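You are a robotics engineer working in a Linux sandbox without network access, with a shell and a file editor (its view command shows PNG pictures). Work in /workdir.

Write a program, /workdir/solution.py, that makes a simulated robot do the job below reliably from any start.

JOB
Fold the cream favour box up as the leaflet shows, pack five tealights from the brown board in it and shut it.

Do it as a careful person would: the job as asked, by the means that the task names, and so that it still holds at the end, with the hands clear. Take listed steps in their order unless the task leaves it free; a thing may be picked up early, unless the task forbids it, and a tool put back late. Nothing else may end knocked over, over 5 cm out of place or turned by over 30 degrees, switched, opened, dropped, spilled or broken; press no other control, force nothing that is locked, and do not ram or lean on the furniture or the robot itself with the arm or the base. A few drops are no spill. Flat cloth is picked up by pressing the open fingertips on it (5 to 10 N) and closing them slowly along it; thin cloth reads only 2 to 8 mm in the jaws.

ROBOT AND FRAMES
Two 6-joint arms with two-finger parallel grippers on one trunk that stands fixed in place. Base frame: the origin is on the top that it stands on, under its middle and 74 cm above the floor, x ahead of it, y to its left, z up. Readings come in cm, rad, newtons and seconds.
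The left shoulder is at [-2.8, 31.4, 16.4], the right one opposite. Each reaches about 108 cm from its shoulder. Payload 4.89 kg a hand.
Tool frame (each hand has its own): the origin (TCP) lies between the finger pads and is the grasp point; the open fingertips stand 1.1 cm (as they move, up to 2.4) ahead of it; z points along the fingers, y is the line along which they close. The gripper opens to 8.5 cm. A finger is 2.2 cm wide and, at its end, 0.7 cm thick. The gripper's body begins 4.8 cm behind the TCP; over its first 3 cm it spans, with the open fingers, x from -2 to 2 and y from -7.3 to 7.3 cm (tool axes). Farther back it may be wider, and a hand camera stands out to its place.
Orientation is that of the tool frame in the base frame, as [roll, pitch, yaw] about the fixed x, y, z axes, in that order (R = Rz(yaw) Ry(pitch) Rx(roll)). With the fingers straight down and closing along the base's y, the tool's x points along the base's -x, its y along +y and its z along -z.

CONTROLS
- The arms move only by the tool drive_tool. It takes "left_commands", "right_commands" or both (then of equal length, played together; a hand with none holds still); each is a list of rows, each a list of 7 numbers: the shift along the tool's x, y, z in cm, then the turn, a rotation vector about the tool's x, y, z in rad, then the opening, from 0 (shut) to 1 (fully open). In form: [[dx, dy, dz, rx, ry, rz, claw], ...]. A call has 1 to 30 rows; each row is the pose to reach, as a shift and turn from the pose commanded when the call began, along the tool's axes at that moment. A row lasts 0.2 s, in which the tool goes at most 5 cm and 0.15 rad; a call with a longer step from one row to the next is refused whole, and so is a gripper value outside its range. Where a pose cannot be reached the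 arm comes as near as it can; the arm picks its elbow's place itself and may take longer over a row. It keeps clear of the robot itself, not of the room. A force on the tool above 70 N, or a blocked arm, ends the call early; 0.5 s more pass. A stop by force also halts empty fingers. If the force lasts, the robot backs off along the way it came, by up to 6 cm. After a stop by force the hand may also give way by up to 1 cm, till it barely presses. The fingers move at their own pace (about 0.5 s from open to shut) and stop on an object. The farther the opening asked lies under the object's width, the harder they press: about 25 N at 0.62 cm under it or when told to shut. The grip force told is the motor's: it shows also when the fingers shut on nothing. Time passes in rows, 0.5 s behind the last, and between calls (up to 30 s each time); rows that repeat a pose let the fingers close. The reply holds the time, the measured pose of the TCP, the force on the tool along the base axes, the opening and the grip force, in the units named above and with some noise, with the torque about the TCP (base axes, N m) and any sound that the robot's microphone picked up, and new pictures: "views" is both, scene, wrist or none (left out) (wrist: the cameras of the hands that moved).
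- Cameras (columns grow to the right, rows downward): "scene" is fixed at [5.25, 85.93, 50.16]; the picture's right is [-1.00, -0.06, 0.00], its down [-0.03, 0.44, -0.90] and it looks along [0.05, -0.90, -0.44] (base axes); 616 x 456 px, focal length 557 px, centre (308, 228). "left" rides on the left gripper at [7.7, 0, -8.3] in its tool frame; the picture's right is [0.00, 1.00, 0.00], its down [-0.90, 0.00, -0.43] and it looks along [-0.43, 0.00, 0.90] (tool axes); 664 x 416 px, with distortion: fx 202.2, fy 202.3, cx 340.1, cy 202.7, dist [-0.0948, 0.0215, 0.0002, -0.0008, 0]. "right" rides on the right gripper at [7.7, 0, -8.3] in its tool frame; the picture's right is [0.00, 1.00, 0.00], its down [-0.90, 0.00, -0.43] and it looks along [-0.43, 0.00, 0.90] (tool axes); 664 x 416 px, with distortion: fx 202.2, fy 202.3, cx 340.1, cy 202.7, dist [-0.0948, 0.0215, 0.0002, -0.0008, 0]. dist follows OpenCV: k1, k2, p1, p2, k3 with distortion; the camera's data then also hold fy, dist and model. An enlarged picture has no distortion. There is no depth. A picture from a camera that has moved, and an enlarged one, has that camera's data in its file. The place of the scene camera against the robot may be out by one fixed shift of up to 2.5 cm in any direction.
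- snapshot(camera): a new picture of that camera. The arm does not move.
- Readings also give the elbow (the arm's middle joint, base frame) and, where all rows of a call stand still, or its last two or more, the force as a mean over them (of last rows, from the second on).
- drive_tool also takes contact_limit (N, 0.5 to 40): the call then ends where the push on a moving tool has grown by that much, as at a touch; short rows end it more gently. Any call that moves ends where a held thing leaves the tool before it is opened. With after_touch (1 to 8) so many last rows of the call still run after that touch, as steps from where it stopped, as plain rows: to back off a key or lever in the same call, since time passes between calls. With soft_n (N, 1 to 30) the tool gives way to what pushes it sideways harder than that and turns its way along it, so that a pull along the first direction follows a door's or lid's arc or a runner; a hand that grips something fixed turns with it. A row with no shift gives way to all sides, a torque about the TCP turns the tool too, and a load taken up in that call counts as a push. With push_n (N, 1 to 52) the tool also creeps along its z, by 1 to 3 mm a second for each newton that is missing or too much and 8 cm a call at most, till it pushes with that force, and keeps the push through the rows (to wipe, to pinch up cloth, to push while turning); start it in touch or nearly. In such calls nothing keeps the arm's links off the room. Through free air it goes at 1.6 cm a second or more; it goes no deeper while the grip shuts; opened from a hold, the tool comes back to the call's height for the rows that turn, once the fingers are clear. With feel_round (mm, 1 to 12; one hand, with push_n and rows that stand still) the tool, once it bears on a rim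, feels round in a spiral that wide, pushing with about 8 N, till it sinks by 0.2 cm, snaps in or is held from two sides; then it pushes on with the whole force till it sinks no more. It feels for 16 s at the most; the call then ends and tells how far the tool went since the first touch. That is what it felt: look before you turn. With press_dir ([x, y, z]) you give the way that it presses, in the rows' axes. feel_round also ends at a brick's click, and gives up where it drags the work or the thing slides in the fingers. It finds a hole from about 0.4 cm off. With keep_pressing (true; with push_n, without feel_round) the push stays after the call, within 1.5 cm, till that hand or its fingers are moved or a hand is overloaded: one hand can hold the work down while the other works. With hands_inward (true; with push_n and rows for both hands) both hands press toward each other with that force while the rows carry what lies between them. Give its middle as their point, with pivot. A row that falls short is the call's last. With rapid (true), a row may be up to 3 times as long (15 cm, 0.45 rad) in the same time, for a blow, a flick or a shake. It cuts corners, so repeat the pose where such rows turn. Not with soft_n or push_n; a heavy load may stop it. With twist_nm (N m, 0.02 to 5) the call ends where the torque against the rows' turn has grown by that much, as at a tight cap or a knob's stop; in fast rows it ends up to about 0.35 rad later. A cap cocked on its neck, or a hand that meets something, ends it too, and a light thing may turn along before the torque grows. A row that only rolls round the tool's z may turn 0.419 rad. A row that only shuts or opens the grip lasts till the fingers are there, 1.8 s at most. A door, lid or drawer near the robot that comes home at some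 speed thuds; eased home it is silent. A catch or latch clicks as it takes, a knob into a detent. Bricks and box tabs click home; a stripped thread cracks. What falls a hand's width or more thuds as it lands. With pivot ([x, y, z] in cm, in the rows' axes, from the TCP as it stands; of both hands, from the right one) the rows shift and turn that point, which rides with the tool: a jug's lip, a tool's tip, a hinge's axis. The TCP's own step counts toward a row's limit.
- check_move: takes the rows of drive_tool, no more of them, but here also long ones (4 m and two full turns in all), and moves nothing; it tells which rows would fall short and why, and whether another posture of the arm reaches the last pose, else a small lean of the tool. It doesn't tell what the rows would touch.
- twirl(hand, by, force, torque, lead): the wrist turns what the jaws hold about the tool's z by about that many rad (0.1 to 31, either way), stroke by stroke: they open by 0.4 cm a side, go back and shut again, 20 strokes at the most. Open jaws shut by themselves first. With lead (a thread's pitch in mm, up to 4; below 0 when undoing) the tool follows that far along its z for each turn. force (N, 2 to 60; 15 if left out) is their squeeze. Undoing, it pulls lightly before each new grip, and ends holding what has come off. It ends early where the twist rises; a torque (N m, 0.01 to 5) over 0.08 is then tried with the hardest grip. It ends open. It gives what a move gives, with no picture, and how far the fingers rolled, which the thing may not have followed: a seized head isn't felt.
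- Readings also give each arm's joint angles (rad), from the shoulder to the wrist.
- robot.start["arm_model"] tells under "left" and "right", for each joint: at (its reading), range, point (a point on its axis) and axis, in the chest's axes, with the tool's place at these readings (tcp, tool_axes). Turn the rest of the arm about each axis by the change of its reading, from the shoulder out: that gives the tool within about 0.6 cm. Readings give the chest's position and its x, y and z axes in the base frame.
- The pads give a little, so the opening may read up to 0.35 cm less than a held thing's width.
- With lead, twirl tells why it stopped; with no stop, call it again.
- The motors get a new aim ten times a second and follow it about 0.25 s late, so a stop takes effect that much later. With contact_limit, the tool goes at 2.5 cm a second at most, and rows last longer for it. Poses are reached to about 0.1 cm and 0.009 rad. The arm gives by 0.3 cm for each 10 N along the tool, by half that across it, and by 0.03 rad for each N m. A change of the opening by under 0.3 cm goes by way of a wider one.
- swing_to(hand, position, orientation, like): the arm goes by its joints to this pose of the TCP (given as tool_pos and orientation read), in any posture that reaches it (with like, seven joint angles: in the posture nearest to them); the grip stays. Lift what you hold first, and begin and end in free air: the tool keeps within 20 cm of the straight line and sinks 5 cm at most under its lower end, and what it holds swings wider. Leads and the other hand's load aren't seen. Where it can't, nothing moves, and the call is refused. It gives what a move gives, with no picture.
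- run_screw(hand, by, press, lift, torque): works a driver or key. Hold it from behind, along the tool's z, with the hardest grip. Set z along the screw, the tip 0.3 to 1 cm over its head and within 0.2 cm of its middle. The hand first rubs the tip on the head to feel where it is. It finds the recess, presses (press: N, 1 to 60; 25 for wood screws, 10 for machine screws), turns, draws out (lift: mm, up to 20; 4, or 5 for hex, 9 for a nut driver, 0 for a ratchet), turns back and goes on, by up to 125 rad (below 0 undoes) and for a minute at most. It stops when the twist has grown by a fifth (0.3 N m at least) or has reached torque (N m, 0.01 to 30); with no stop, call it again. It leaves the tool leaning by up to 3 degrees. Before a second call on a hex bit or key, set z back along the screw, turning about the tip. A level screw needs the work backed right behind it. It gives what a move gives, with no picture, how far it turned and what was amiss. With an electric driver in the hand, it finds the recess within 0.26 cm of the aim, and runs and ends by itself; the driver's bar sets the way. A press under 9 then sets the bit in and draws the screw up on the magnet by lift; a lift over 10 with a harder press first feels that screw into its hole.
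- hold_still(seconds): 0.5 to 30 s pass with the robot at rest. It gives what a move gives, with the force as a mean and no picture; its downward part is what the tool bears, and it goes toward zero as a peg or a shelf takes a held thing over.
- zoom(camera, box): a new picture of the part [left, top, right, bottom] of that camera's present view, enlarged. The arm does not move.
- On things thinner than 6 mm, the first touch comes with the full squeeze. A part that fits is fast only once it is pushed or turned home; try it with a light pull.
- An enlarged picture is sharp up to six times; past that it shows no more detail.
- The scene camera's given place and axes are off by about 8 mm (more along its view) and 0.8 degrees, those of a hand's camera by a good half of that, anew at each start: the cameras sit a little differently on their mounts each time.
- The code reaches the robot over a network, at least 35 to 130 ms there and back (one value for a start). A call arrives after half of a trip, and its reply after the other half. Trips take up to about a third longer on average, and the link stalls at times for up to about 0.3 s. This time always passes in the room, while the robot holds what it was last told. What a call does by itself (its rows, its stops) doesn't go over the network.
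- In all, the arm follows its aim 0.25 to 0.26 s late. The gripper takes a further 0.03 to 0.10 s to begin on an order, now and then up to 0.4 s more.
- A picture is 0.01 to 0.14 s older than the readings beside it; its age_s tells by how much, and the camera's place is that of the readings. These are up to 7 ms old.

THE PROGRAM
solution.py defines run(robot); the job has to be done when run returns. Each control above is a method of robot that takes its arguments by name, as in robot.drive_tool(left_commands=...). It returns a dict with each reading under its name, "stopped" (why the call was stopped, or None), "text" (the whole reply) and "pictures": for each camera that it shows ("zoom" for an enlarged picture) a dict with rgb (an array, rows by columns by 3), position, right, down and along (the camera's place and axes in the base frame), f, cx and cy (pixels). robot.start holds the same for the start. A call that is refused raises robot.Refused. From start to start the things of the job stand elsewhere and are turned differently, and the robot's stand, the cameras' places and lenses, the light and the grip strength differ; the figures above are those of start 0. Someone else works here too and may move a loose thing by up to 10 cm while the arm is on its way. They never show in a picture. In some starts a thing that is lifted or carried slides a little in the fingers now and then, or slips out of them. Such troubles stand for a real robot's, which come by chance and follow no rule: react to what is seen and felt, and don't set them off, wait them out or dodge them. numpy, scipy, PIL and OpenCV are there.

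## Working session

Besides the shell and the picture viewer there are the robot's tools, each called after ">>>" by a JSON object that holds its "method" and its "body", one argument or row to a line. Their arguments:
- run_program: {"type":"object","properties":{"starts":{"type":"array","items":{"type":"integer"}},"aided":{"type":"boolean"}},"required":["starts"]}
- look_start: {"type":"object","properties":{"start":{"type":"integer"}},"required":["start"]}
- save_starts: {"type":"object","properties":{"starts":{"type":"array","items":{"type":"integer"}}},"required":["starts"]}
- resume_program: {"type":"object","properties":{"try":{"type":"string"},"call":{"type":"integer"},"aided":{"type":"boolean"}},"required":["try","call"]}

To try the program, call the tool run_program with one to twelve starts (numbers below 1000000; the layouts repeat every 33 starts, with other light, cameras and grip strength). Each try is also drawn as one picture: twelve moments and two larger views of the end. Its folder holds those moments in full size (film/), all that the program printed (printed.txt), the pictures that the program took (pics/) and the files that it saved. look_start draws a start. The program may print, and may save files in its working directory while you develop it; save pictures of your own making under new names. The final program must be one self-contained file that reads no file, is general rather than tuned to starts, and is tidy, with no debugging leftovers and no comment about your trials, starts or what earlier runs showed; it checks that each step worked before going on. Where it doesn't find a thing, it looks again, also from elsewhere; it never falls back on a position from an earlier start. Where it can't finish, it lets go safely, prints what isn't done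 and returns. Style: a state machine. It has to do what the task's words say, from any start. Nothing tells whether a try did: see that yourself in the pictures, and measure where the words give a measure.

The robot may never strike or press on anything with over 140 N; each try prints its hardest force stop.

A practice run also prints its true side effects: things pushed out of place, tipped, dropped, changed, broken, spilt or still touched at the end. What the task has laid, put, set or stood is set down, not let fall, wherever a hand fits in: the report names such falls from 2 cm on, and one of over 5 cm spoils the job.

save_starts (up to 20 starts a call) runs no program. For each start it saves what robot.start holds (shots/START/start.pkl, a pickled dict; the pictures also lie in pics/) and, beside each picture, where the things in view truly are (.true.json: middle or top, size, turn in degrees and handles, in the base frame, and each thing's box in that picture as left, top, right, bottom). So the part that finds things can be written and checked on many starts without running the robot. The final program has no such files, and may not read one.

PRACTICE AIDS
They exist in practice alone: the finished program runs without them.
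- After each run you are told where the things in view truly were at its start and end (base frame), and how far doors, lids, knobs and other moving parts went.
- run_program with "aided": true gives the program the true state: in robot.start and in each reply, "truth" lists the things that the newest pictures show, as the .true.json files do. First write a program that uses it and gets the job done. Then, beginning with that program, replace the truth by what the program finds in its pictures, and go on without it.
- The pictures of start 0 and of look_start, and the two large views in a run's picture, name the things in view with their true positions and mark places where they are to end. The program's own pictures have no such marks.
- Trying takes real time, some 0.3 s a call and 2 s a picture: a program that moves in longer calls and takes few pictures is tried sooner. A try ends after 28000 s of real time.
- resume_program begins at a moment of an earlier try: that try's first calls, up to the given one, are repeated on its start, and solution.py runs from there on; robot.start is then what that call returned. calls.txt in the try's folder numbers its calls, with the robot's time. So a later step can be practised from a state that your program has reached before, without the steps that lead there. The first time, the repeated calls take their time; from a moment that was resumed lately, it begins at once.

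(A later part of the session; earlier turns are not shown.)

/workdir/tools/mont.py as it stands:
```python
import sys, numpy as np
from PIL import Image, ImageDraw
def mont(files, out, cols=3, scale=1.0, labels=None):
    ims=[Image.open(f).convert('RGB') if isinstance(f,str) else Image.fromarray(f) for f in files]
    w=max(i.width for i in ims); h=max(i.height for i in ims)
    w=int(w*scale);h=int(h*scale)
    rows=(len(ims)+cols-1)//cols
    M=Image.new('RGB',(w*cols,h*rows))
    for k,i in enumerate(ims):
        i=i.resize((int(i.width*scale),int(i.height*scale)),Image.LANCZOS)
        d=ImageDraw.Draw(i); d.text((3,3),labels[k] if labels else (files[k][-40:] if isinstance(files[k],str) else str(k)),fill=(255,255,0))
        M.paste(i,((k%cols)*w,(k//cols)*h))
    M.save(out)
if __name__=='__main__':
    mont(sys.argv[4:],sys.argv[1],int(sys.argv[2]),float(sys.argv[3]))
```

View /workdir/tmp/m1.png

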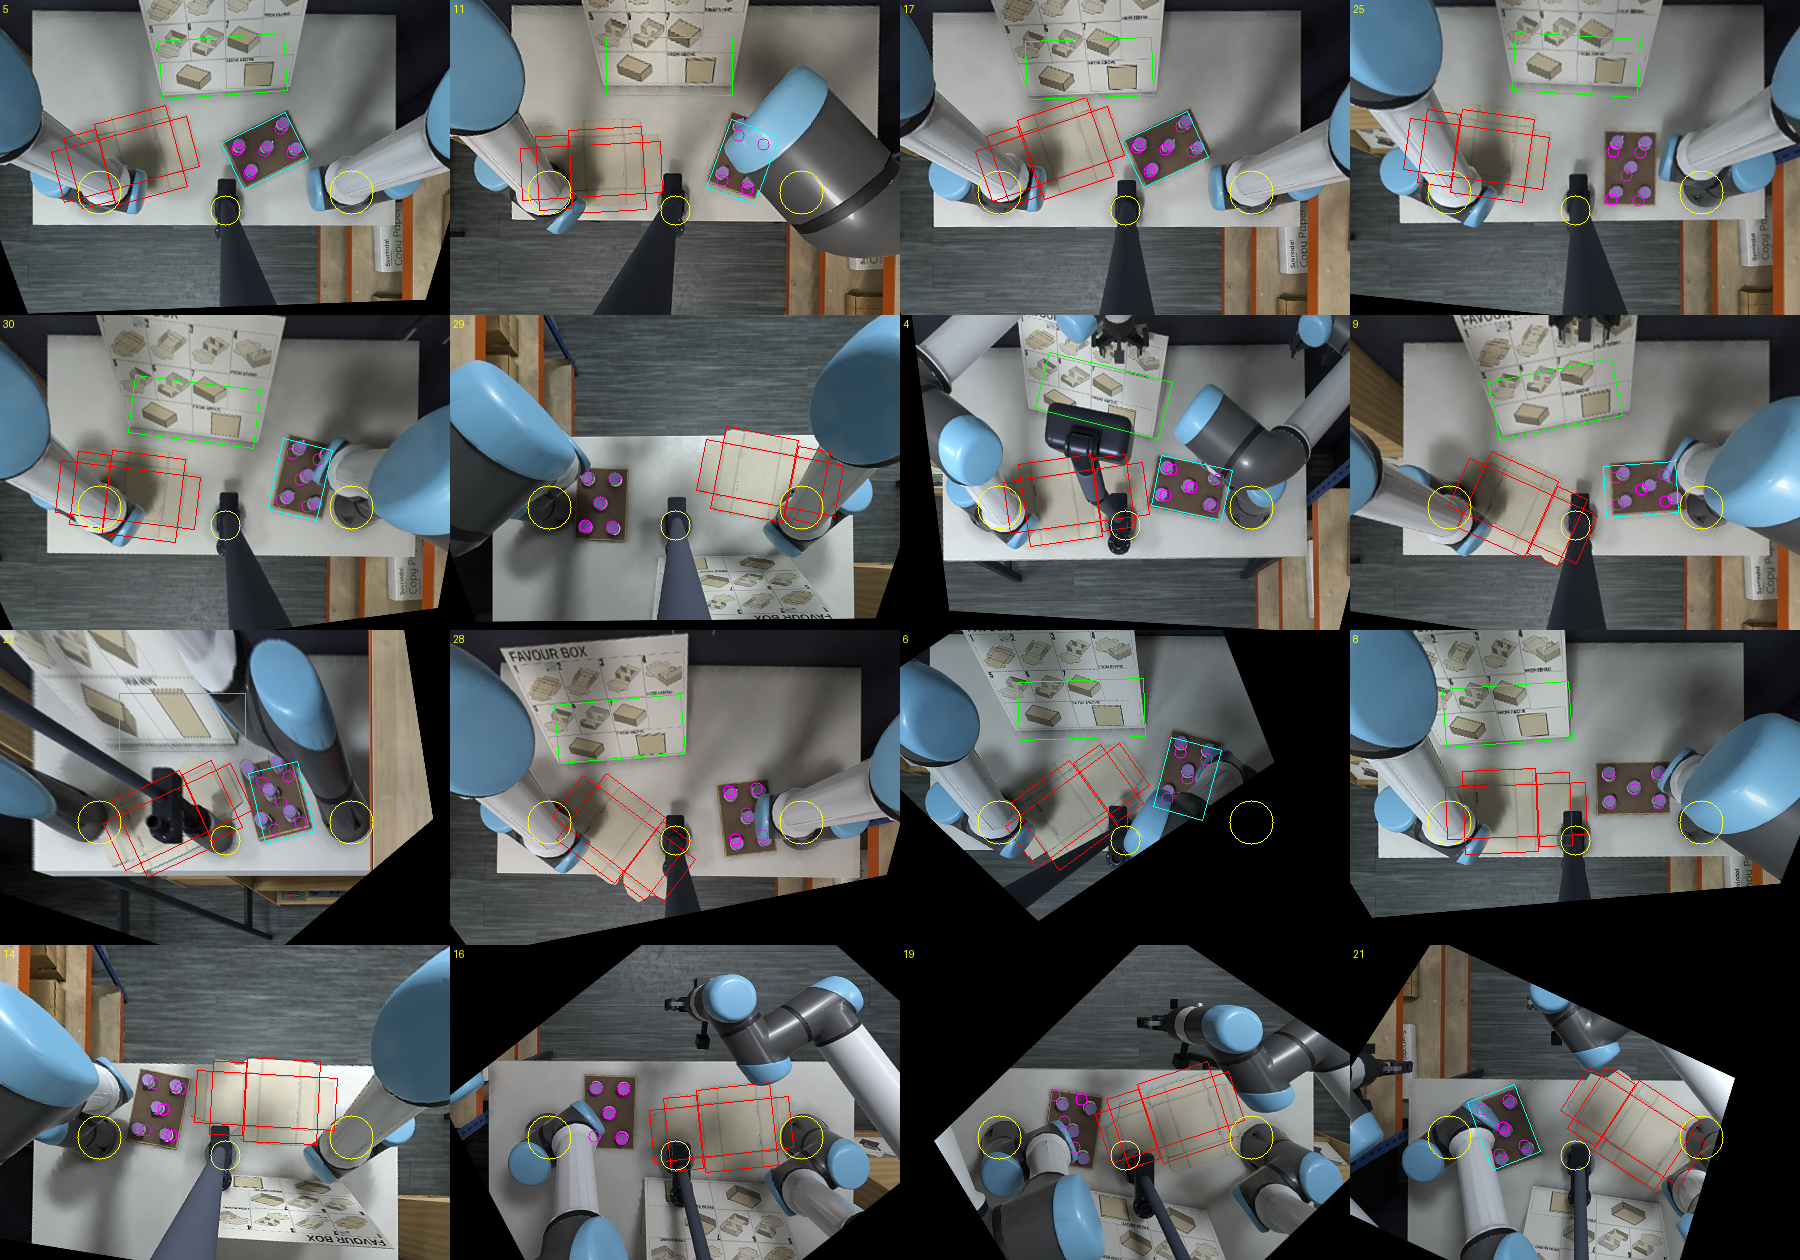

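```bash
cd /workdir; ls; cat lib0.py; nproc; free -g
```

```text
__pycache__
e1.py
e2.py
e3.py
e4.py
lib0.py
pics
runs
shots
solution.py
start0
tmp
tools
import numpy as np, time, pickle
from scipy.spatial.transform import Rotation as Rot
np.set_printoptions(precision=2, suppress=True, linewidth=200)
Z=np.array([0,0,1.])
def unit(v):
    v=np.asarray(v,float); return v/np.linalg.norm(v)
def rot(axis,deg): return Rot.from_rotvec(unit(axis)*np.radians(deg)).as_matrix()
def frame(z,y=None,x=None):
    z=unit(z)
    if y is not None:
        y=np.asarray(y,float); y=unit(y-z*(y@z)); x=np.cross(y,z)
    else:
        x=np.asarray(x,float); x=unit(x-z*(x@z)); y=np.cross(z,x)
    return np.column_stack([x,y,z])
def tipz(w):
    s=(w/2-0.577)/5.715
    return 2.4-5.715*(0.995-np.sqrt(1-s*s))
class Hand:
    def __init__(s,name,r):
        s.name=name; s.read(r); s.p=s.mp.copy(); s.R=s.mR.copy(); s.claw=1.0
    def read(s,r):
        n=s.name
        s.mp=np.array(r[n+'_tool_pos'],float); s.mR=Rot.from_euler('xyz',r[n+'_orientation']).as_matrix()
        s.f=np.array(r[n+'_ft_force'],float); s.w=r[n+'_gripper_width']; s.q=np.array(r[n+'_joint angles'])
        s.tq=np.array(r[n+'_wrist_torque']); s.gf=r[n+'_finger_force']
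class Rig:
    def __init__(s,robot):
        s.robot=robot; s.r=robot.start; s.L=Hand('left',s.r); s.Rt=Hand('right',s.r); s.truth={}
        s.n=0; s.take(s.r)
        for h in (s.L,s.Rt): h.claw=min(1,h.w/8.5)
    def take(s,r):
        s.r=r
        for h in (s.L,s.Rt):
            if h.name+'_tool_pos' in r: h.read(r)
        for t in r.get('truth') or []: s.truth[t['name'].replace('cream favour ','').replace('box ','')]=t
        return r
    def call(s,name,**k):
        s.n+=1
        return s.take(getattr(s.robot,name)(**k))
    def move(s,paths,v=4.0,w=0.14,views='none',hold=0,**opt):
        """paths: {hand:[(p,R,claw),...]} equal length"""
        hs=list(paths); n=len(paths[hs[0]])
        rows={h:[] for h in hs}; cur={h:(h.p,h.R,h.claw) for h in hs}
        for i in range(n):
            k=1; tg={}
            for h in hs:
                p,R,c=paths[h][i]; p0,R0,c0=cur[h]
                p=p0 if p is None else np.asarray(p,float); R=R0 if R is None else R; c=c0 if c is None else c
                rv=Rot.from_matrix(R0.T@R).as_rotvec(); tg[h]=(p,R,c,rv)
                k=max(k,int(np.ceil(np.linalg.norm(p-p0)/v-1e-9)),int(np.ceil(np.linalg.norm(rv)/w-1e-9)))
            for h in hs:
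                p,R,c,rv=tg[h]; p0,R0,c0=cur[h]
                for j in range(1,k+1):
                    a=j/k; rows[h].append((p0+(p-p0)*a,R0@Rot.from_rotvec(rv*a).as_matrix(),c0+(c-c0)*a))
                cur[h]=(p,R,c)
        for h in hs: rows[h]+= [rows[h][-1]]*hold
        N=len(rows[hs[0]]); i=0
        while i<N:
            j=min(N,i+30)
            for h in hs:
                for m in range(i,j):
                    if np.linalg.norm(Rot.from_matrix(h.R.T@rows[h][m][1]).as_rotvec())>2.6: j=m; break
            k={}
            for h in hs:
                k[h.name+'_commands']=[[*map(float,h.R.T@(p-h.p)),*map(float,Rot.from_matrix(h.R.T@R).as_rotvec()),float(np.clip(c,0,1))] for p,R,c in rows[h][i:j]]
            r=s.call('drive_tool',views=views if j==N else 'none',**k,**opt)
            for h in hs:
                h.p,h.R,h.claw=rows[h][j-1]
                if r['stopped'] or 'push_n' in opt or 'soft_n' in opt or np.linalg.norm(h.p-h.mp)>1.5:
                    if not r['stopped'] and 'push_n' not in opt: print('  short',h.name,h.p,h.mp, extra(r))
                    h.p,h.R=h.mp.copy(),h.mR.copy()
            if r['stopped']:
                print('  stopped:',r['stopped'][:70]); break
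            i=j
        return r
    def go(s,h,p=None,R=None,c=None,**k): return s.move({h:[(p,R,c)]},**k)
    def angles(s): return {k:t['now'] for k,t in s.truth.items() if 'now' in t}
    def log(s,tag,*hs):
        print(f"[{s.n}] {tag} t={s.r.get('time')}",*[f"{h.name[0]} p={h.mp} d={h.mp-h.p} f={h.f} w={h.w}" for h in hs], extra(s.r))
def extra(r):
    keys=('time','left_','right_','chest','left joints','right joints','stopped in row')
    return ' | '.join(l for l in r['text'].split('\n') if not l.startswith(keys))
2
               total        used        free      shared  buff/cache   available
Mem:               3           0           3           0           0           3
Swap:              0           0           0
```

```bash
cd /workdir; cat e3.py; echo ------; cat e4.py; echo -----; cat tools/top.py; cat tools/lay.py; cat tools/geo.py
```

```text
def run(robot):
    g=Rig(robot); L,Rt=g.L,g.Rt
    c=np.array([18.1,16.4,0]); B=rot(Z,149)
    W=lambda x,y,z=0: c+B@np.array([x,y,z])
    ex,ey=B[:,0],B[:,1]
    RR=frame(-Z,y=ex)
    def fp(x,z,lean=0):
        R=rot(ey,-lean)@RR
        return (W(x,0,z)-R@[0,0.65,2.4],R,None)
    def arc(th,r): 
        t=np.radians(th); return fp(-8.66-r*np.cos(t),5.25/4.6*r*np.sin(t) if th<45 else r*np.sin(t),np.interp(th,[30,60,130],[0,20,30]))
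    def st(): 
        a=g.angles().get('left side'); t=np.radians(a); f=-(B.T@Rt.f)[[0,2]]; q=B.T@(Rt.mp+Rt.mR@[0,0.65,2.4]-c)-[-8.66,0,0.15]
        print('   ',a,g.truth['box']['centre'],'Fn,Ft',np.round([f@[np.cos(t),-np.sin(t)],f@[np.sin(t),np.cos(t)]],1),'corner r,t',np.round([q[[0,2]]@[-np.cos(t),np.sin(t)],q[[0,2]]@[np.sin(t),np.cos(t)]],2))
        return a


    def a2(th,r,lean,dz=0):
        t=np.radians(th); return fp(-8.66-r*np.cos(t),r*np.sin(t)+dz,lean)
    g.go(L,hold=3,push_n=35,keep_pressing=True)
    g.move({Rt:[a2(t,4.55,-0.3*t) for t in (0,0,0,3,6,10,15,20,25,30,35,38)]},v=0.6,views='wrist'); st()
    g.move({Rt:[a2(38,6,-5),a2(15,6.3,0),a2(1,6,0)]},v=1,views='wrist'); a=st()
    g.move({Rt:[a2(1,5.3,0)]+[a2(t,r,l,dz) for t,r,l,dz in ((1,4.8,0,0),(5,4.6,3,0),(10,4.5,6,0),(20,4.3,12,0),(30,4.1,18,0),(40,3.9,22,0),(50,3.8,25,0))]},v=0.6,views='wrist',hold=2); a=st()
    def bend(th,dwell=0,look=False):
        g.move({Rt:[a2(t,4.0,25) for t in np.arange(50,th+1,10)]},v=2,hold=1,views='wrist' if dwell or look else 'none')
        if look: st()
        if dwell:
            st(); g.call('hold_still',seconds=dwell); g.call('snapshot',camera='right'); st()
        g.move({Rt:[a2(t,4.0,25) for t in np.arange(th-10,15,-10)]},v=2,hold=2,views='wrist'); print('  released',th,dwell);st()
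    bend(90,look=True);bend(130,look=True);bend(130);bend(130);bend(130,10);bend(130,30)
    g.call('hold_still',seconds=30); g.call('snapshot',camera='right'); st()
------
def run(robot):
    g=Rig(robot); L,Rt=g.L,g.Rt
    c=np.array([18.1,16.4,0]); B=rot(Z,149)
    W=lambda x,y,z=0: c+B@np.array([x,y,z])
    ex,ey=B[:,0],B[:,1]
    def AB(A,Bp,press=0,w=None):
        a=W(-8.66+A[0],0,A[1]); bb=W(-8.66+Bp[0],0,Bp[1]); w0=min(8.5,np.linalg.norm(bb-a)-0.65)
        y=unit(bb-a); R=frame(np.cross(np.cross(y,-Z),y),y=y)
        w=w0 if w is None else w
        return (a-R@[0,-w0/2,tipz(w)]-press*Z,R,w/8.5)
    def ang():
        return g.angles().get('left side'), g.truth['box']['centre'],g.truth['box']['yaw']




    g.move({L:[(L.p+[0,0,10],None,1),([45,50,40],None,1)],Rt:[(Rt.p+[0,0,10],None,1),(W(-10,0,35)+[0,-15,0],frame(-Z,y=ex),1)]})
    p0=AB((-5.8,0.08),(3.35,0.3))
    g.move({Rt:[(p0[0]+15*Z,p0[1],1),(p0[0]+0.3*Z,p0[1],1)]})
    pr=1.0
    P=[AB((-5.7,0.1),(3.45,0.2),0.3)]*2+[AB((-5.2,0.1),(3.2,0.2),0.5)]*2+[AB((-5.2,0.1),(3.2,0.2),pr)]*2+[AB((-4.7,0.1),(2.7,0.2),pr)]*2
    g.move({Rt:P},v=5,hold=2,views='wrist'); g.log('pre',Rt); print(ang(),Rt.gf,Rt.tq)
    w=Rt.claw*8.5
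    def st(th,w,sh=0):
        t=np.radians(th); return AB((sh-4.7*np.cos(t),0.1+5.25*np.sin(t)),(2.7,0.2),pr,w)
    g.move({Rt:[st(t,w) for t in (3,6,9)]},v=5,views='wrist'); g.log('lift',Rt); print(ang(),Rt.gf,Rt.tq)
    g.move({Rt:[st(t,w) for t in (12,15,18)]},v=5,views='wrist'); g.log('lift',Rt); print(ang(),Rt.gf,Rt.tq)
    for t0 in (18,30,42):
        w-=0.35
        g.move({Rt:[st(t0+t,w) for t in (3,6,9,12)]},v=5,views='wrist'); g.log('lift+step',Rt); print(ang(),Rt.gf,Rt.tq)
    g.go(Rt,Rt.p+1.5*Z,None,1,v=5,hold=3,views='wrist'); print('rel',ang())
-----
import json,pickle,numpy as np,cv2,sys
sys.path.insert(0,'tools')
from mont import mont
def truth(s):
    th={};tl=[]
    for c in ['scene','left','right']:
        for t in json.load(open(f'shots/{s}/pics/000_{c}.true.json'))['things']:
            if t['name']=='tealight':
                if t['centre'] not in tl: tl.append(t['centre'])
            th[t['name']]=t
    return th,tl
def proj(pic,P):
    d=P-np.array(pic['position']); z=d@pic['along']; x=d@pic['right']/z; y=d@pic['down']/z
    if 'dist' in pic:
        k1,k2,p1,p2,k3=pic['dist']; r2=x*x+y*y; f=1+k1*r2+k2*r2*r2
        z=np.where(r2>5,-1,z)
        x,y=x*f+2*p1*x*y+p2*(r2+2*x*x),y*f+p1*(r2+2*y*y)+2*p2*x*y
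    u=pic['f']*x+pic['cx']; v=pic.get('fy',pic['f'])*y+pic['cy']
    return np.where(z>0,u,-1),np.where(z>0,v,-1)
if __name__=='__main__':
  ims=[];S=3.0
  ss=[int(a) for a in sys.argv[1:]]
  for s in ss:
    d=pickle.load(open(f'shots/{s}/start.pkl','rb')); pic=d['pictures']['scene']
    xs=70-np.arange(int(105*S))/S; ys=75-np.arange(int(150*S))/S
    P=np.stack(np.broadcast_arrays(xs[:,None],ys[None,:],0.),-1)
    u,v=proj(pic,P); im=cv2.remap(pic['rgb'],u.astype('f'),v.astype('f'),1)
    th,tl=truth(s)
    px=lambda p:(int((75-p[1])*S),int((70-p[0])*S))
    def rect(t,x0,x1,y0,y1,col):
        a=np.radians(t['yaw']);R=np.array([[np.cos(a),-np.sin(a)],[np.sin(a),np.cos(a)]])
        cv2.polylines(im,[np.array([px(R@q+t['centre'][:2]) for q in [(x0,y0),(x1,y0),(x1,y1),(x0,y1)]])],True,col,1)
    b=th['cream favour box']
    rect(b,-8.66,8.66,-18,28.7,(255,0,0));rect(b,-13.9,13.9,-12.2,12.2,(255,0,0));rect(b,-12.2,12.2,12.5,23.5,(255,0,0))
    if 'box leaflet' in th: rect(th['box leaflet'],-21,21,-9.65,9.65,(0,255,0))
    if 'brown board' in th: rect(th['brown board'],-8.5,8.5,-12,12,(0,255,255))
    for t in tl: cv2.circle(im,px(t),int(2.1*S),(255,0,255))
    for c,r in (((6,42),7.5),((6,-42),7.5),((0,0),5)): cv2.circle(im,px(c),int(r*S),(255,255,0))
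    ims.append(im)
  mont(ims,'tmp/m1.png',4,1,[str(s) for s in ss])
import json,glob,pickle,numpy as np
for s in range(33):
    th={}
    tl=[]
    for c in ['scene','left','right']:
        for t in json.load(open(f'shots/{s}/pics/000_{c}.true.json'))['things']:
            if t['name']=='tealight':
                if t['centre'] not in tl: tl.append(t['centre'])
            th[t['name']]=t
    b=th.get('cream favour box'); br=th.get('brown board'); lf=th.get('box leaflet')
    d=pickle.load(open(f'shots/{s}/start.pkl','rb'))
    f=lambda t:(t['centre'][:2],t['yaw']) if t else None
    lid=th.get('cream favour box lid')
    a=None
    if lid and b: 
        v=np.array(lid['centre'])-b['centre']; a=round(np.degrees(np.arctan2(v[1],v[0])))
    print(s,'box',f(b),b['size'][:2] if b else '','liddir',a,'brd',f(br),'lf',f(lf),len(tl))
names=set()
for f in glob.glob('shots/*/pics/*.true.json'):
    for t in json.load(open(f))['things']: names.add(t['name'])
print(sorted(names))
import json,glob,numpy as np,collections
acc=collections.defaultdict(lambda: collections.defaultdict(list))
for s in range(33):
    th={}
    for c in ['scene','left','right']:
        for t in json.load(open(f'shots/{s}/pics/000_{c}.true.json'))['things']: th[t['name']]=t
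    b=th['cream favour box']; a=np.radians(b['yaw'])
    R=np.array([[np.cos(a),-np.sin(a),0],[np.sin(a),np.cos(a),0],[0,0,1]]); c=np.array(b['centre']);c[2]=0
    for n,t in th.items():
        if n.startswith('cream favour box '):
            for k in ['centre','pivot','top']:
                if k in t: acc[n][k].append(R.T@(np.array(t[k])-c))
            if 'handles' in t: acc[n]['h'].append(R.T@(np.array(t['handles'][0])-c))
            if 'axis' in t: acc[n]['ax'].append(R.T@(np.array(t['axis'])))
for n in sorted(acc):
    print(n[17:],len(acc[n].get('centre',[])),{k:np.round(np.mean(v,0),2).tolist() for k,v in acc[n].items()})
```

```bash
cd /workdir; python3 tools/lay.py; python3 tools/geo.py; python3 -c "
import pickle,pprint
d=pickle.load(open('shots/1/start.pkl','rb'))
pprint.pprint(d['arm_model'],width=200)
print([k for k in d])
"; cat shots/1/pics/000_left.true.json | head -c 3000
```

```text
0 box ([14.0, 17.5], -170.0) [17.3, 13.3] liddir -80 brd ([9.6, -24.2], -87.0) lf ([40.6, -1.9], -105.0) 5
1 box ([18.1, 16.4], 149.0) [17.3, 13.3] liddir None brd None lf ([47.1, 3.3], -95.0) 5
2 box ([16.7, 24.6], 165.0) [17.3, 13.3] liddir None brd None lf ([43.8, 15.7], -104.0) 2
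3 box ([11.7, 27.3], -168.0) [17.3, 13.3] liddir None brd None lf ([46.7, 14.0], -90.0) 5
4 box ([8.2, 21.5], -172.0) [17.3, 13.3] liddir -82 brd ([12.4, -22.2], 168.0) lf ([43.1, 7.0], -104.0) 5
5 box ([18.2, 28.0], 15.0) [17.3, 13.3] liddir None brd ([19.7, -13.2], -154.0) lf ([47.9, 0.7], -86.0) 5
6 box ([8.2, 20.1], -144.0) [17.3, 13.3] liddir None brd ([20.4, -20.7], -105.0) lf ([43.5, 14.6], -88.0) 4
7 box ([11.5, 26.2], -160.0) [17.3, 13.3] liddir None brd None lf ([48.8, 12.1], -85.0) 5
8 box ([9.5, 24.8], -178.0) [17.3, 13.3] liddir None brd None lf ([41.9, 22.4], -86.0) 5
9 box ([6.8, 22.3], 156.0) [17.3, 13.3] liddir None brd ([11.8, -22.0], -176.0) lf ([41.9, 6.5], -79.0) 5
10 box ([8.7, 18.5], 156.0) [17.3, 13.3] liddir None brd ([14.0, -20.1], -100.0) lf ([42.3, 15.3], -97.0) 5
11 box ([13.4, 22.5], 3.0) [17.3, 13.3] liddir None brd ([15.9, -22.6], -110.0) lf ([47.9, 2.0], -90.0) 4
12 box ([9.2, 20.9], 158.0) [17.3, 13.3] liddir -112 brd ([21.4, -24.2], -75.0) lf ([42.7, 15.6], -99.0) 5
13 box ([10.6, 17.2], 156.0) [17.3, 13.3] liddir None brd ([16.3, -21.3], -93.0) lf ([45.1, 1.5], -85.0) 5
14 box ([17.9, -19.0], -3.0) [17.3, 13.3] liddir 87 brd None lf None 5
15 box ([9.0, 24.0], 156.0) [17.3, 13.3] liddir None brd ([14.8, -17.7], -9.0) lf ([46.3, 10.9], -75.0) 4
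16 box ([9.1, -20.8], 6.0) [17.3, 13.3] liddir None brd None lf None 5
17 box ([20.5, 19.9], 19.0) [17.3, 13.3] liddir None brd ([20.2, -13.4], 25.0) lf ([47.2, 11.7], -88.0) 5
18 box ([12.3, 22.2], -142.0) [17.3, 13.3] liddir -52 brd None lf ([48.3, 4.6], -100.0) 3
19 box ([14.2, -20.1], 18.0) [17.3, 13.3] liddir None brd None lf None 4
20 box ([16.8, -26.0], -17.0) [17.3, 13.3] liddir 73 brd None lf None 5
21 box ([6.4, -24.0], -33.0) [17.3, 13.3] liddir 57 brd ([9.2, 23.7], -69.0) lf None 5
22 box ([5.4, 20.5], -155.0) [17.3, 13.3] liddir -65 brd ([12.5, -18.9], -76.0) lf ([39.2, 14.3], -90.0) 5
23 box ([17.6, 26.2], 159.0) [17.3, 13.3] liddir None brd None lf ([47.4, 3.9], -93.0) 5
24 box ([14.9, 22.2], -179.0) [17.3, 13.3] liddir None brd None lf ([43.4, -2.6], -96.0) 4
25 box ([18.0, 27.5], -8.0) [17.3, 13.3] liddir None brd None lf ([48.3, -0.5], -93.0) 5
26 box ([14.2, 23.2], -170.0) [17.3, 13.3] liddir None brd None lf ([45.1, 9.7], -85.0) 5
27 box ([8.3, 22.3], 160.0) [17.3, 13.3] liddir None brd ([20.4, -18.5], -96.0) lf ([42.4, 20.6], -96.0) 5
28 box ([3.8, 21.4], 143.0) [17.3, 13.3] liddir None brd None lf ([37.1, 18.4], -85.0) 5
29 box ([16.7, -26.5], 169.0) [17.3, 13.3] liddir None brd None lf None 5
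30 box ([9.4, 27.0], -7.0) [17.3, 13.3] liddir None brd ([15.1, -25.0], -103.0) lf ([37.7, 10.3], -97.0) 5
31 box ([11.7, 22.5], 171.0) [17.3, 13.3] liddir None brd None lf ([40.0, -3.4], -98.0) 5
32 box ([8.5, 21.2], 155.0) [17.3, 13.3] liddir None brd None lf ([49.4, 9.2], -94.0) 5
['box leaflet', 'brown board', 'cream favour box', 'cream favour box back wall', 'cream favour box front wall', 'cream favour box inner wall', 'cream favour box inside', 'cream favour box left back ear', 'cream favour box left front ear', 'cream favour box left lid wing', 'cream favour box left side', 'cream favour box lid', 'cream favour box lid flap', 'cream favour box right back ear', 'cream favour box right front ear', 'cream favour box right lid wing', 'cream favour box right side', 'cream favour box wall top', 'large taped parcel', 'tealight']
back wall 6 {'centre': [-0.02, 9.32, 0.2], 'pivot': [-0.01, 6.66, 0.2], 'ax': [1.0, -0.0, 0.0]}
front wall 3 {'centre': [-0.05, -9.36, 0.2], 'pivot': [-0.03, -6.69, 0.2], 'ax': [-1.0, 0.01, 0.0]}
inner wall 4 {'centre': [-0.0, -15.28, 0.2], 'pivot': [-0.01, -12.66, 0.2], 'h': [-0.0, -17.1, 0.2], 'ax': [-1.0, 0.0, 0.0]}
inside 0 {'top': [-0.01, 0.15, 0.3]}
left back ear 15 {'centre': [-11.3, 9.24, 0.2], 'pivot': [-11.38, 6.31, 0.2], 'h': [-10.25, 11.51, 0.2], 'ax': [1.0, -0.0, 0.0]}
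left front ear 9 {'centre': [-11.32, -9.25, 0.2], 'pivot': [-11.41, -6.31, 0.2], 'h': [-10.26, -11.52, 0.2], 'ax': [-1.0, 0.0, 0.0]}
left lid wing 14 {'centre': [-10.15, 18.44, 0.2], 'pivot': [-8.18, 18.13, 0.2], 'h': [-11.87, 19.71, 0.2], 'ax': [0.0, 1.0, 0.0]}
left side 13 {'centre': [-11.32, -0.02, 0.2], 'pivot': [-8.67, 0.01, 0.2], 'ax': [-0.0, 1.0, 0.0]}
lid 8 {'centre': [0.03, 18.13, 0.2], 'pivot': [0.02, 11.94, 0.2], 'ax': [1.0, -0.0, 0.0]}
lid flap 8 {'centre': [0.02, 26.47, 0.2], 'pivot': [0.04, 24.25, 0.2], 'h': [0.03, 27.97, 0.2], 'ax': [1.0, -0.0, 0.0]}
right back ear 5 {'centre': [11.3, 9.26, 0.2], 'pivot': [11.39, 6.33, 0.2], 'h': [10.88, 11.51, 0.2], 'ax': [1.0, -0.0, 0.0]}
right front ear 7 {'centre': [11.29, -9.27, 0.2], 'pivot': [11.36, -6.35, 0.2], 'h': [10.86, -11.54, 0.2], 'ax': [-1.0, 0.0, 0.0]}
right lid wing 6 {'centre': [10.19, 18.45, 0.2], 'pivot': [8.21, 18.14, 0.2], 'h': [11.91, 19.71, 0.2], 'ax': [-0.0, -1.0, 0.0]}
right side 8 {'centre': [11.33, -0.03, 0.2], 'pivot': [8.65, -0.03, 0.2], 'ax': [-0.0, -1.0, 0.0]}
wall top 5 {'centre': [-0.02, -12.32, 0.2], 'pivot': [-0.02, -11.98, 0.2], 'ax': [-1.0, 0.01, 0.0]}
{'left': {'at': [0.53425, 0.16947, 0.0, 1.52542, 1.69524, 1.57062, 0.53442],
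          'axis': [[0.0, 0.0, -1.0], [0.5092, 0.8606, 0.0], [0.0, 0.0, 0.0], [0.5092, 0.8606, 0.0], [-0.5092, -0.8606, 0.0], [0.8606, -0.5092, 0.0004], [-0.0002, 0.0004, 1.0]],
          'point': [[6.0, 42.0, 0.0], [-1.03, 30.12, 0.0], [-1.03, 30.12, 0.0], [11.81, 37.75, 41.89], [45.29, 17.94, 37.04], [38.83, 7.01, 37.04], [47.43, 1.91, 27.05]],
          'range': [[-2.96706, 2.96706], [-1.65806, 1.95477], [0.0, 0.0], [0.03491, 2.86234], [-1.15192, 4.76475], [-2.96706, 2.96706], [-3.05433, 3.05433]],
          'slides': [False, False, False, False, False, False, False],
          'tcp': [47.44, 1.91, 12.84],
          'tool_axes': [[-1.0, -0.0001, -0.0002], [-0.0001, 1.0, -0.0004], [0.0002, -0.0004, -1.0]]},
 'right': {'at': [-0.51505, -0.2515, 0.0, 2.00189, 1.75039, 1.57062, -0.51487],
           'axis': [[0.0, 0.0, 1.0], [0.4926, 0.8702, 0.0], [0.0, 0.0, 0.0], [0.4926, 0.8702, 0.0], [-0.4926, -0.8702, 0.0], [-0.8702, 0.4926, 0.0], [0.0001, 0.0001, -1.0]],
           'point': [[6.0, -42.0, 0.0], [12.8, -29.99, 0.0], [12.8, -29.99, 0.0], [-2.86, -36.18, 41.17], [30.7, -55.18, 34.16], [36.96, -44.13, 34.16], [45.66, -49.05, 24.16]],
           'range': [[-2.96706, 2.96706], [-1.65806, 1.95477], [0.0, 0.0], [0.03491, 2.86234], [-1.15192, 4.76475], [-2.96706, 2.96706], [-3.05433, 3.05433]],
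           'slides': [False, False, False, False, False, False, False],
           'tcp': [45.67, -49.05, 9.96],
           'tool_axes': [[-1.0, 0.0002, -0.0001], [0.0002, 1.0, 0.0001], [0.0001, 0.0001, -1.0]]}}
['stopped', 'text', 'time', 'left_tool_pos', 'left_orientation', 'left_ft_force', 'left_wrist_torque', 'left_gripper_width', 'left_finger_force', 'left_joint angles', 'left_elbow', 'right_tool_pos', 'right_orientation', 'right_ft_force', 'right_wrist_torque', 'right_gripper_width', 'right_finger_force', 'right_joint angles', 'right_elbow', 'chest position', 'chest axes', 'pictures', 'arm_model']
{"time_s": 0.0, "things": [{"name": "cream favour box", "centre": [18.1, 16.4, 0.2], "size": [17.3, 13.3, 0.3], "yaw": 149.0, "tilt": 0, "foot_top_z": [0.0, 0.3], "box": [388, -14, 475, 37]}, {"name": "tealight", "centre": [8.1, -24.6, 1.9], "size": [4.2, 4.2, 2.0], "yaw": -115.0, "tilt": 0, "foot_top_z": [0.9, 2.9]}, {"name": "cream favour box inside", "top": [18.0, 16.3, 0.3], "size": [14.6, 9.6], "yaw": 149.0}, {"name": "tealight", "centre": [24.0, -26.8, 1.9], "size": [4.2, 4.2, 2.0], "yaw": -64.0, "tilt": 0, "foot_top_z": [0.9, 2.9], "box": [115, -14, 159, 10]}, {"name": "tealight", "centre": [16.7, -21.2, 1.9], "size": [4.2, 4.2, 2.0], "yaw": -98.0, "tilt": 0, "foot_top_z": [0.9, 2.9]}, {"name": "tealight", "centre": [9.3, -15.7, 1.9], "size": [4.2, 4.2, 2.0], "yaw": -132.0, "tilt": 0, "foot_top_z": [0.9, 2.9]}, {"name": "tealight", "centre": [25.2, -17.9, 1.9], "size": [4.2, 4.2, 2.0], "yaw": -81.0, "tilt": 0, "foot_top_z": [0.9, 2.9], "box": [183, -12, 222, 20]}, {"name": "box leaflet", "centre": [47.1, 3.3, 13.3], "size": [42.0, 19.3, 26.5], "yaw": -95.0, "tilt": 0, "foot_top_z": [0.0, 26.5], "box": [95, 86, 584, 292]}, {"name": "cream favour box left side", "centre":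 [27.8, 10.5, 0.2], "moves": "turns", "axis": [-0.52, -0.85, 0.0], "pivot": [25.5, 11.9, 0.2], "now": -0.0, "shut_open": [90.0, 0.0], "box": [354, -14, 443, 66]}, {"name": "cream favour box left front ear", "centre": [32.6, 18.4, 0.2], "handles": [[32.8, 20.9, 0.2]], "moves": "turns", "axis": [0.85, -0.52, 0.0], "pivot": [31.1, 15.9, 0.2], "now": -0.0, "shut_open": [90.0, 0.0], "box": [420, 34, 468, 82]}, {"name": "cream favour box left back ear", "centre": [22.9, 2.7, 0.2], "handles": [[20.8, 1.3, 0.2]], "moves": "turns", "axis": [-0.85, 0.52, 0.0], "pivot": [24.5, 5.1, 0.2], "now": 0.0, "shut_open": [90.0, 0.0], "box": [328, -14, 370, 12]}, {"name": "cream favour box left lid wing", "centre": [17.2, -4.6, 0.2], "handles": [[18.0, -6.6, 0.2]], "moves": "turns", "axis": [-0.52, -0.85, 0.0], "pivot": [15.6, -3.3, 0.2], "now": 0.0, "shut_open": [90.0, 0.0]}, {"name": "cream favour box front wall", "centre": [23.0, 24.4, 0.2], "moves": "turns", "axis": [0.85, -0.52, 0.0], "pivot": [21.6, 22.1, 0.2], "now": -0.0, "shut_open": [90.0, 0.0], "box": [441, -12, 517, 61]}, {"name": "cream favour box wall top", "centre": [24.5, 26.9, 0.2], "moves": "turns", "axis": [0.85, -0.52, 0.0], "pivot": [24.3, 26.6, 0.2], "now": -0.0, "shut_open": [90.0, 0.0], "box": [465, -11, 522, 60]}]}
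```

View /workdir/start0/pics/000_scene.png

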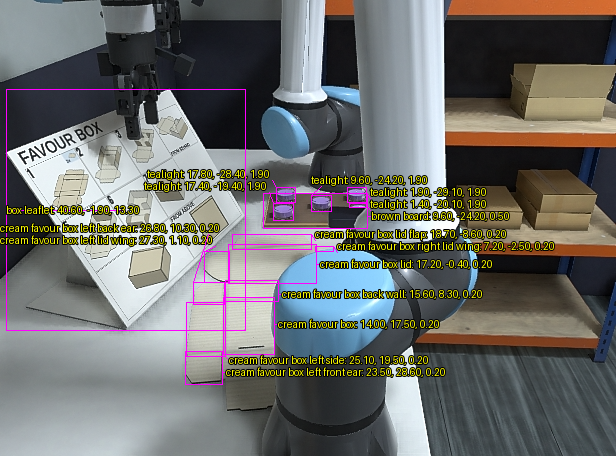

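```bash
cd /workdir; ls -la tmp pics; ls runs; ls runs/004*/pics; cat e1.py
```

```text
pics:
total 8
drwxr-xr-x 2 agent agent 4096 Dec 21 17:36 .
drwxr-xr-x 9 agent agent 4096 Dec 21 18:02 ..

tmp:
total 6040
drwxr-xr-x 2 agent agent    4096 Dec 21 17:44 .
drwxr-xr-x 9 agent agent    4096 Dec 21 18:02 ..
-rw-r--r-- 1 agent agent 2695710 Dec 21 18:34 m1.png
-rw-r--r-- 1 agent agent 3474281 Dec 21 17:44 m2.png
002_start1
004_start1
005_start1
006_start1
007_start1
008_start1
009_start1
010_start1
011_start1
012_start1
013_start1
014_start1
015_start1
016_start1
017_start1
018_start1
019_start1
020_start1
000_left.json
000_left.png
000_right.json
000_right.png
000_scene.json
000_scene.png
001_zoom.json
001_zoom.png
002_zoom.json
002_zoom.png
003_zoom.json
003_zoom.png
004_zoom.json
004_zoom.png
005_zoom.json
005_zoom.png
006_zoom.json
006_zoom.png
def run(robot):
    g=Rig(robot); L,Rt=g.L,g.Rt
    b=g.truth['box']; c=np.array([*b['centre'][:2],0]); B=rot(Z,b['yaw'])
    W=lambda x,y,z=0: c+B@np.array([x,y,z])
    t0=time.time()
    g.go(L,L.p+[0,0,10]); 
    g.go(L,[28,12,28],frame(-Z,x=[-1,0,0]),views='wrist'); g.log('look',L)
    g.call('zoom',camera='left',box=[200,0,520,200])
    for claw in (1,0.5,0):
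        g.go(L,W(-3,8,5),None,claw,hold=3)
        g.go(L,W(-3,8,0),v=0.3,contact_limit=3); g.log('touch',L)
        g.call('hold_still',seconds=0.5); g.log('still',L)
        g.go(L,L.p+[0,0,-0.2],hold=2); g.log('press',L)
        g.go(L,L.p+[0,0,3]); g.log('up',L)
    print(time.time()-t0)
    print(g.r['text'])
```

View /workdir/runs/002_start1/pics/001_zoom.png

```text
The path /workdir/runs/002_start1/pics/001_zoom.png does not exist. Please provide a valid path.
```

```bash
cd /workdir; ls runs/002_start1/pics; python3 tools/mont.py tmp/m1.png 2 1 runs/002_start1/pics/00[2-5]_zoom.png
```

```text
000_left.json
000_left.png
000_right.json
000_right.png
000_scene.json
000_scene.pngTraceback (most recent call last):
  File "/workdir/tools/mont.py", line 15, in <module>
    mont(sys.argv[4:],sys.argv[1],int(sys.argv[2]),float(sys.argv[3]))
    ~~~~^^^^^^^^^^^^^^^^^^^^^^^^^^^^^^^^^^^^^^^^^^^^^^^^^^^^^^^^^^^^^^
  File "/workdir/tools/mont.py", line 4, in mont
    ims=[Image.open(f).convert('RGB') if isinstance(f,str) else Image.fromarray(f) for f in files]
         ~~~~~~~~~~^^^
    fp = builtins.open(filename, "rb")
FileNotFoundError: [Errno 2] No such file or directory: 'runs/002_start1/pics/00[2-5]_zoom.png'
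```

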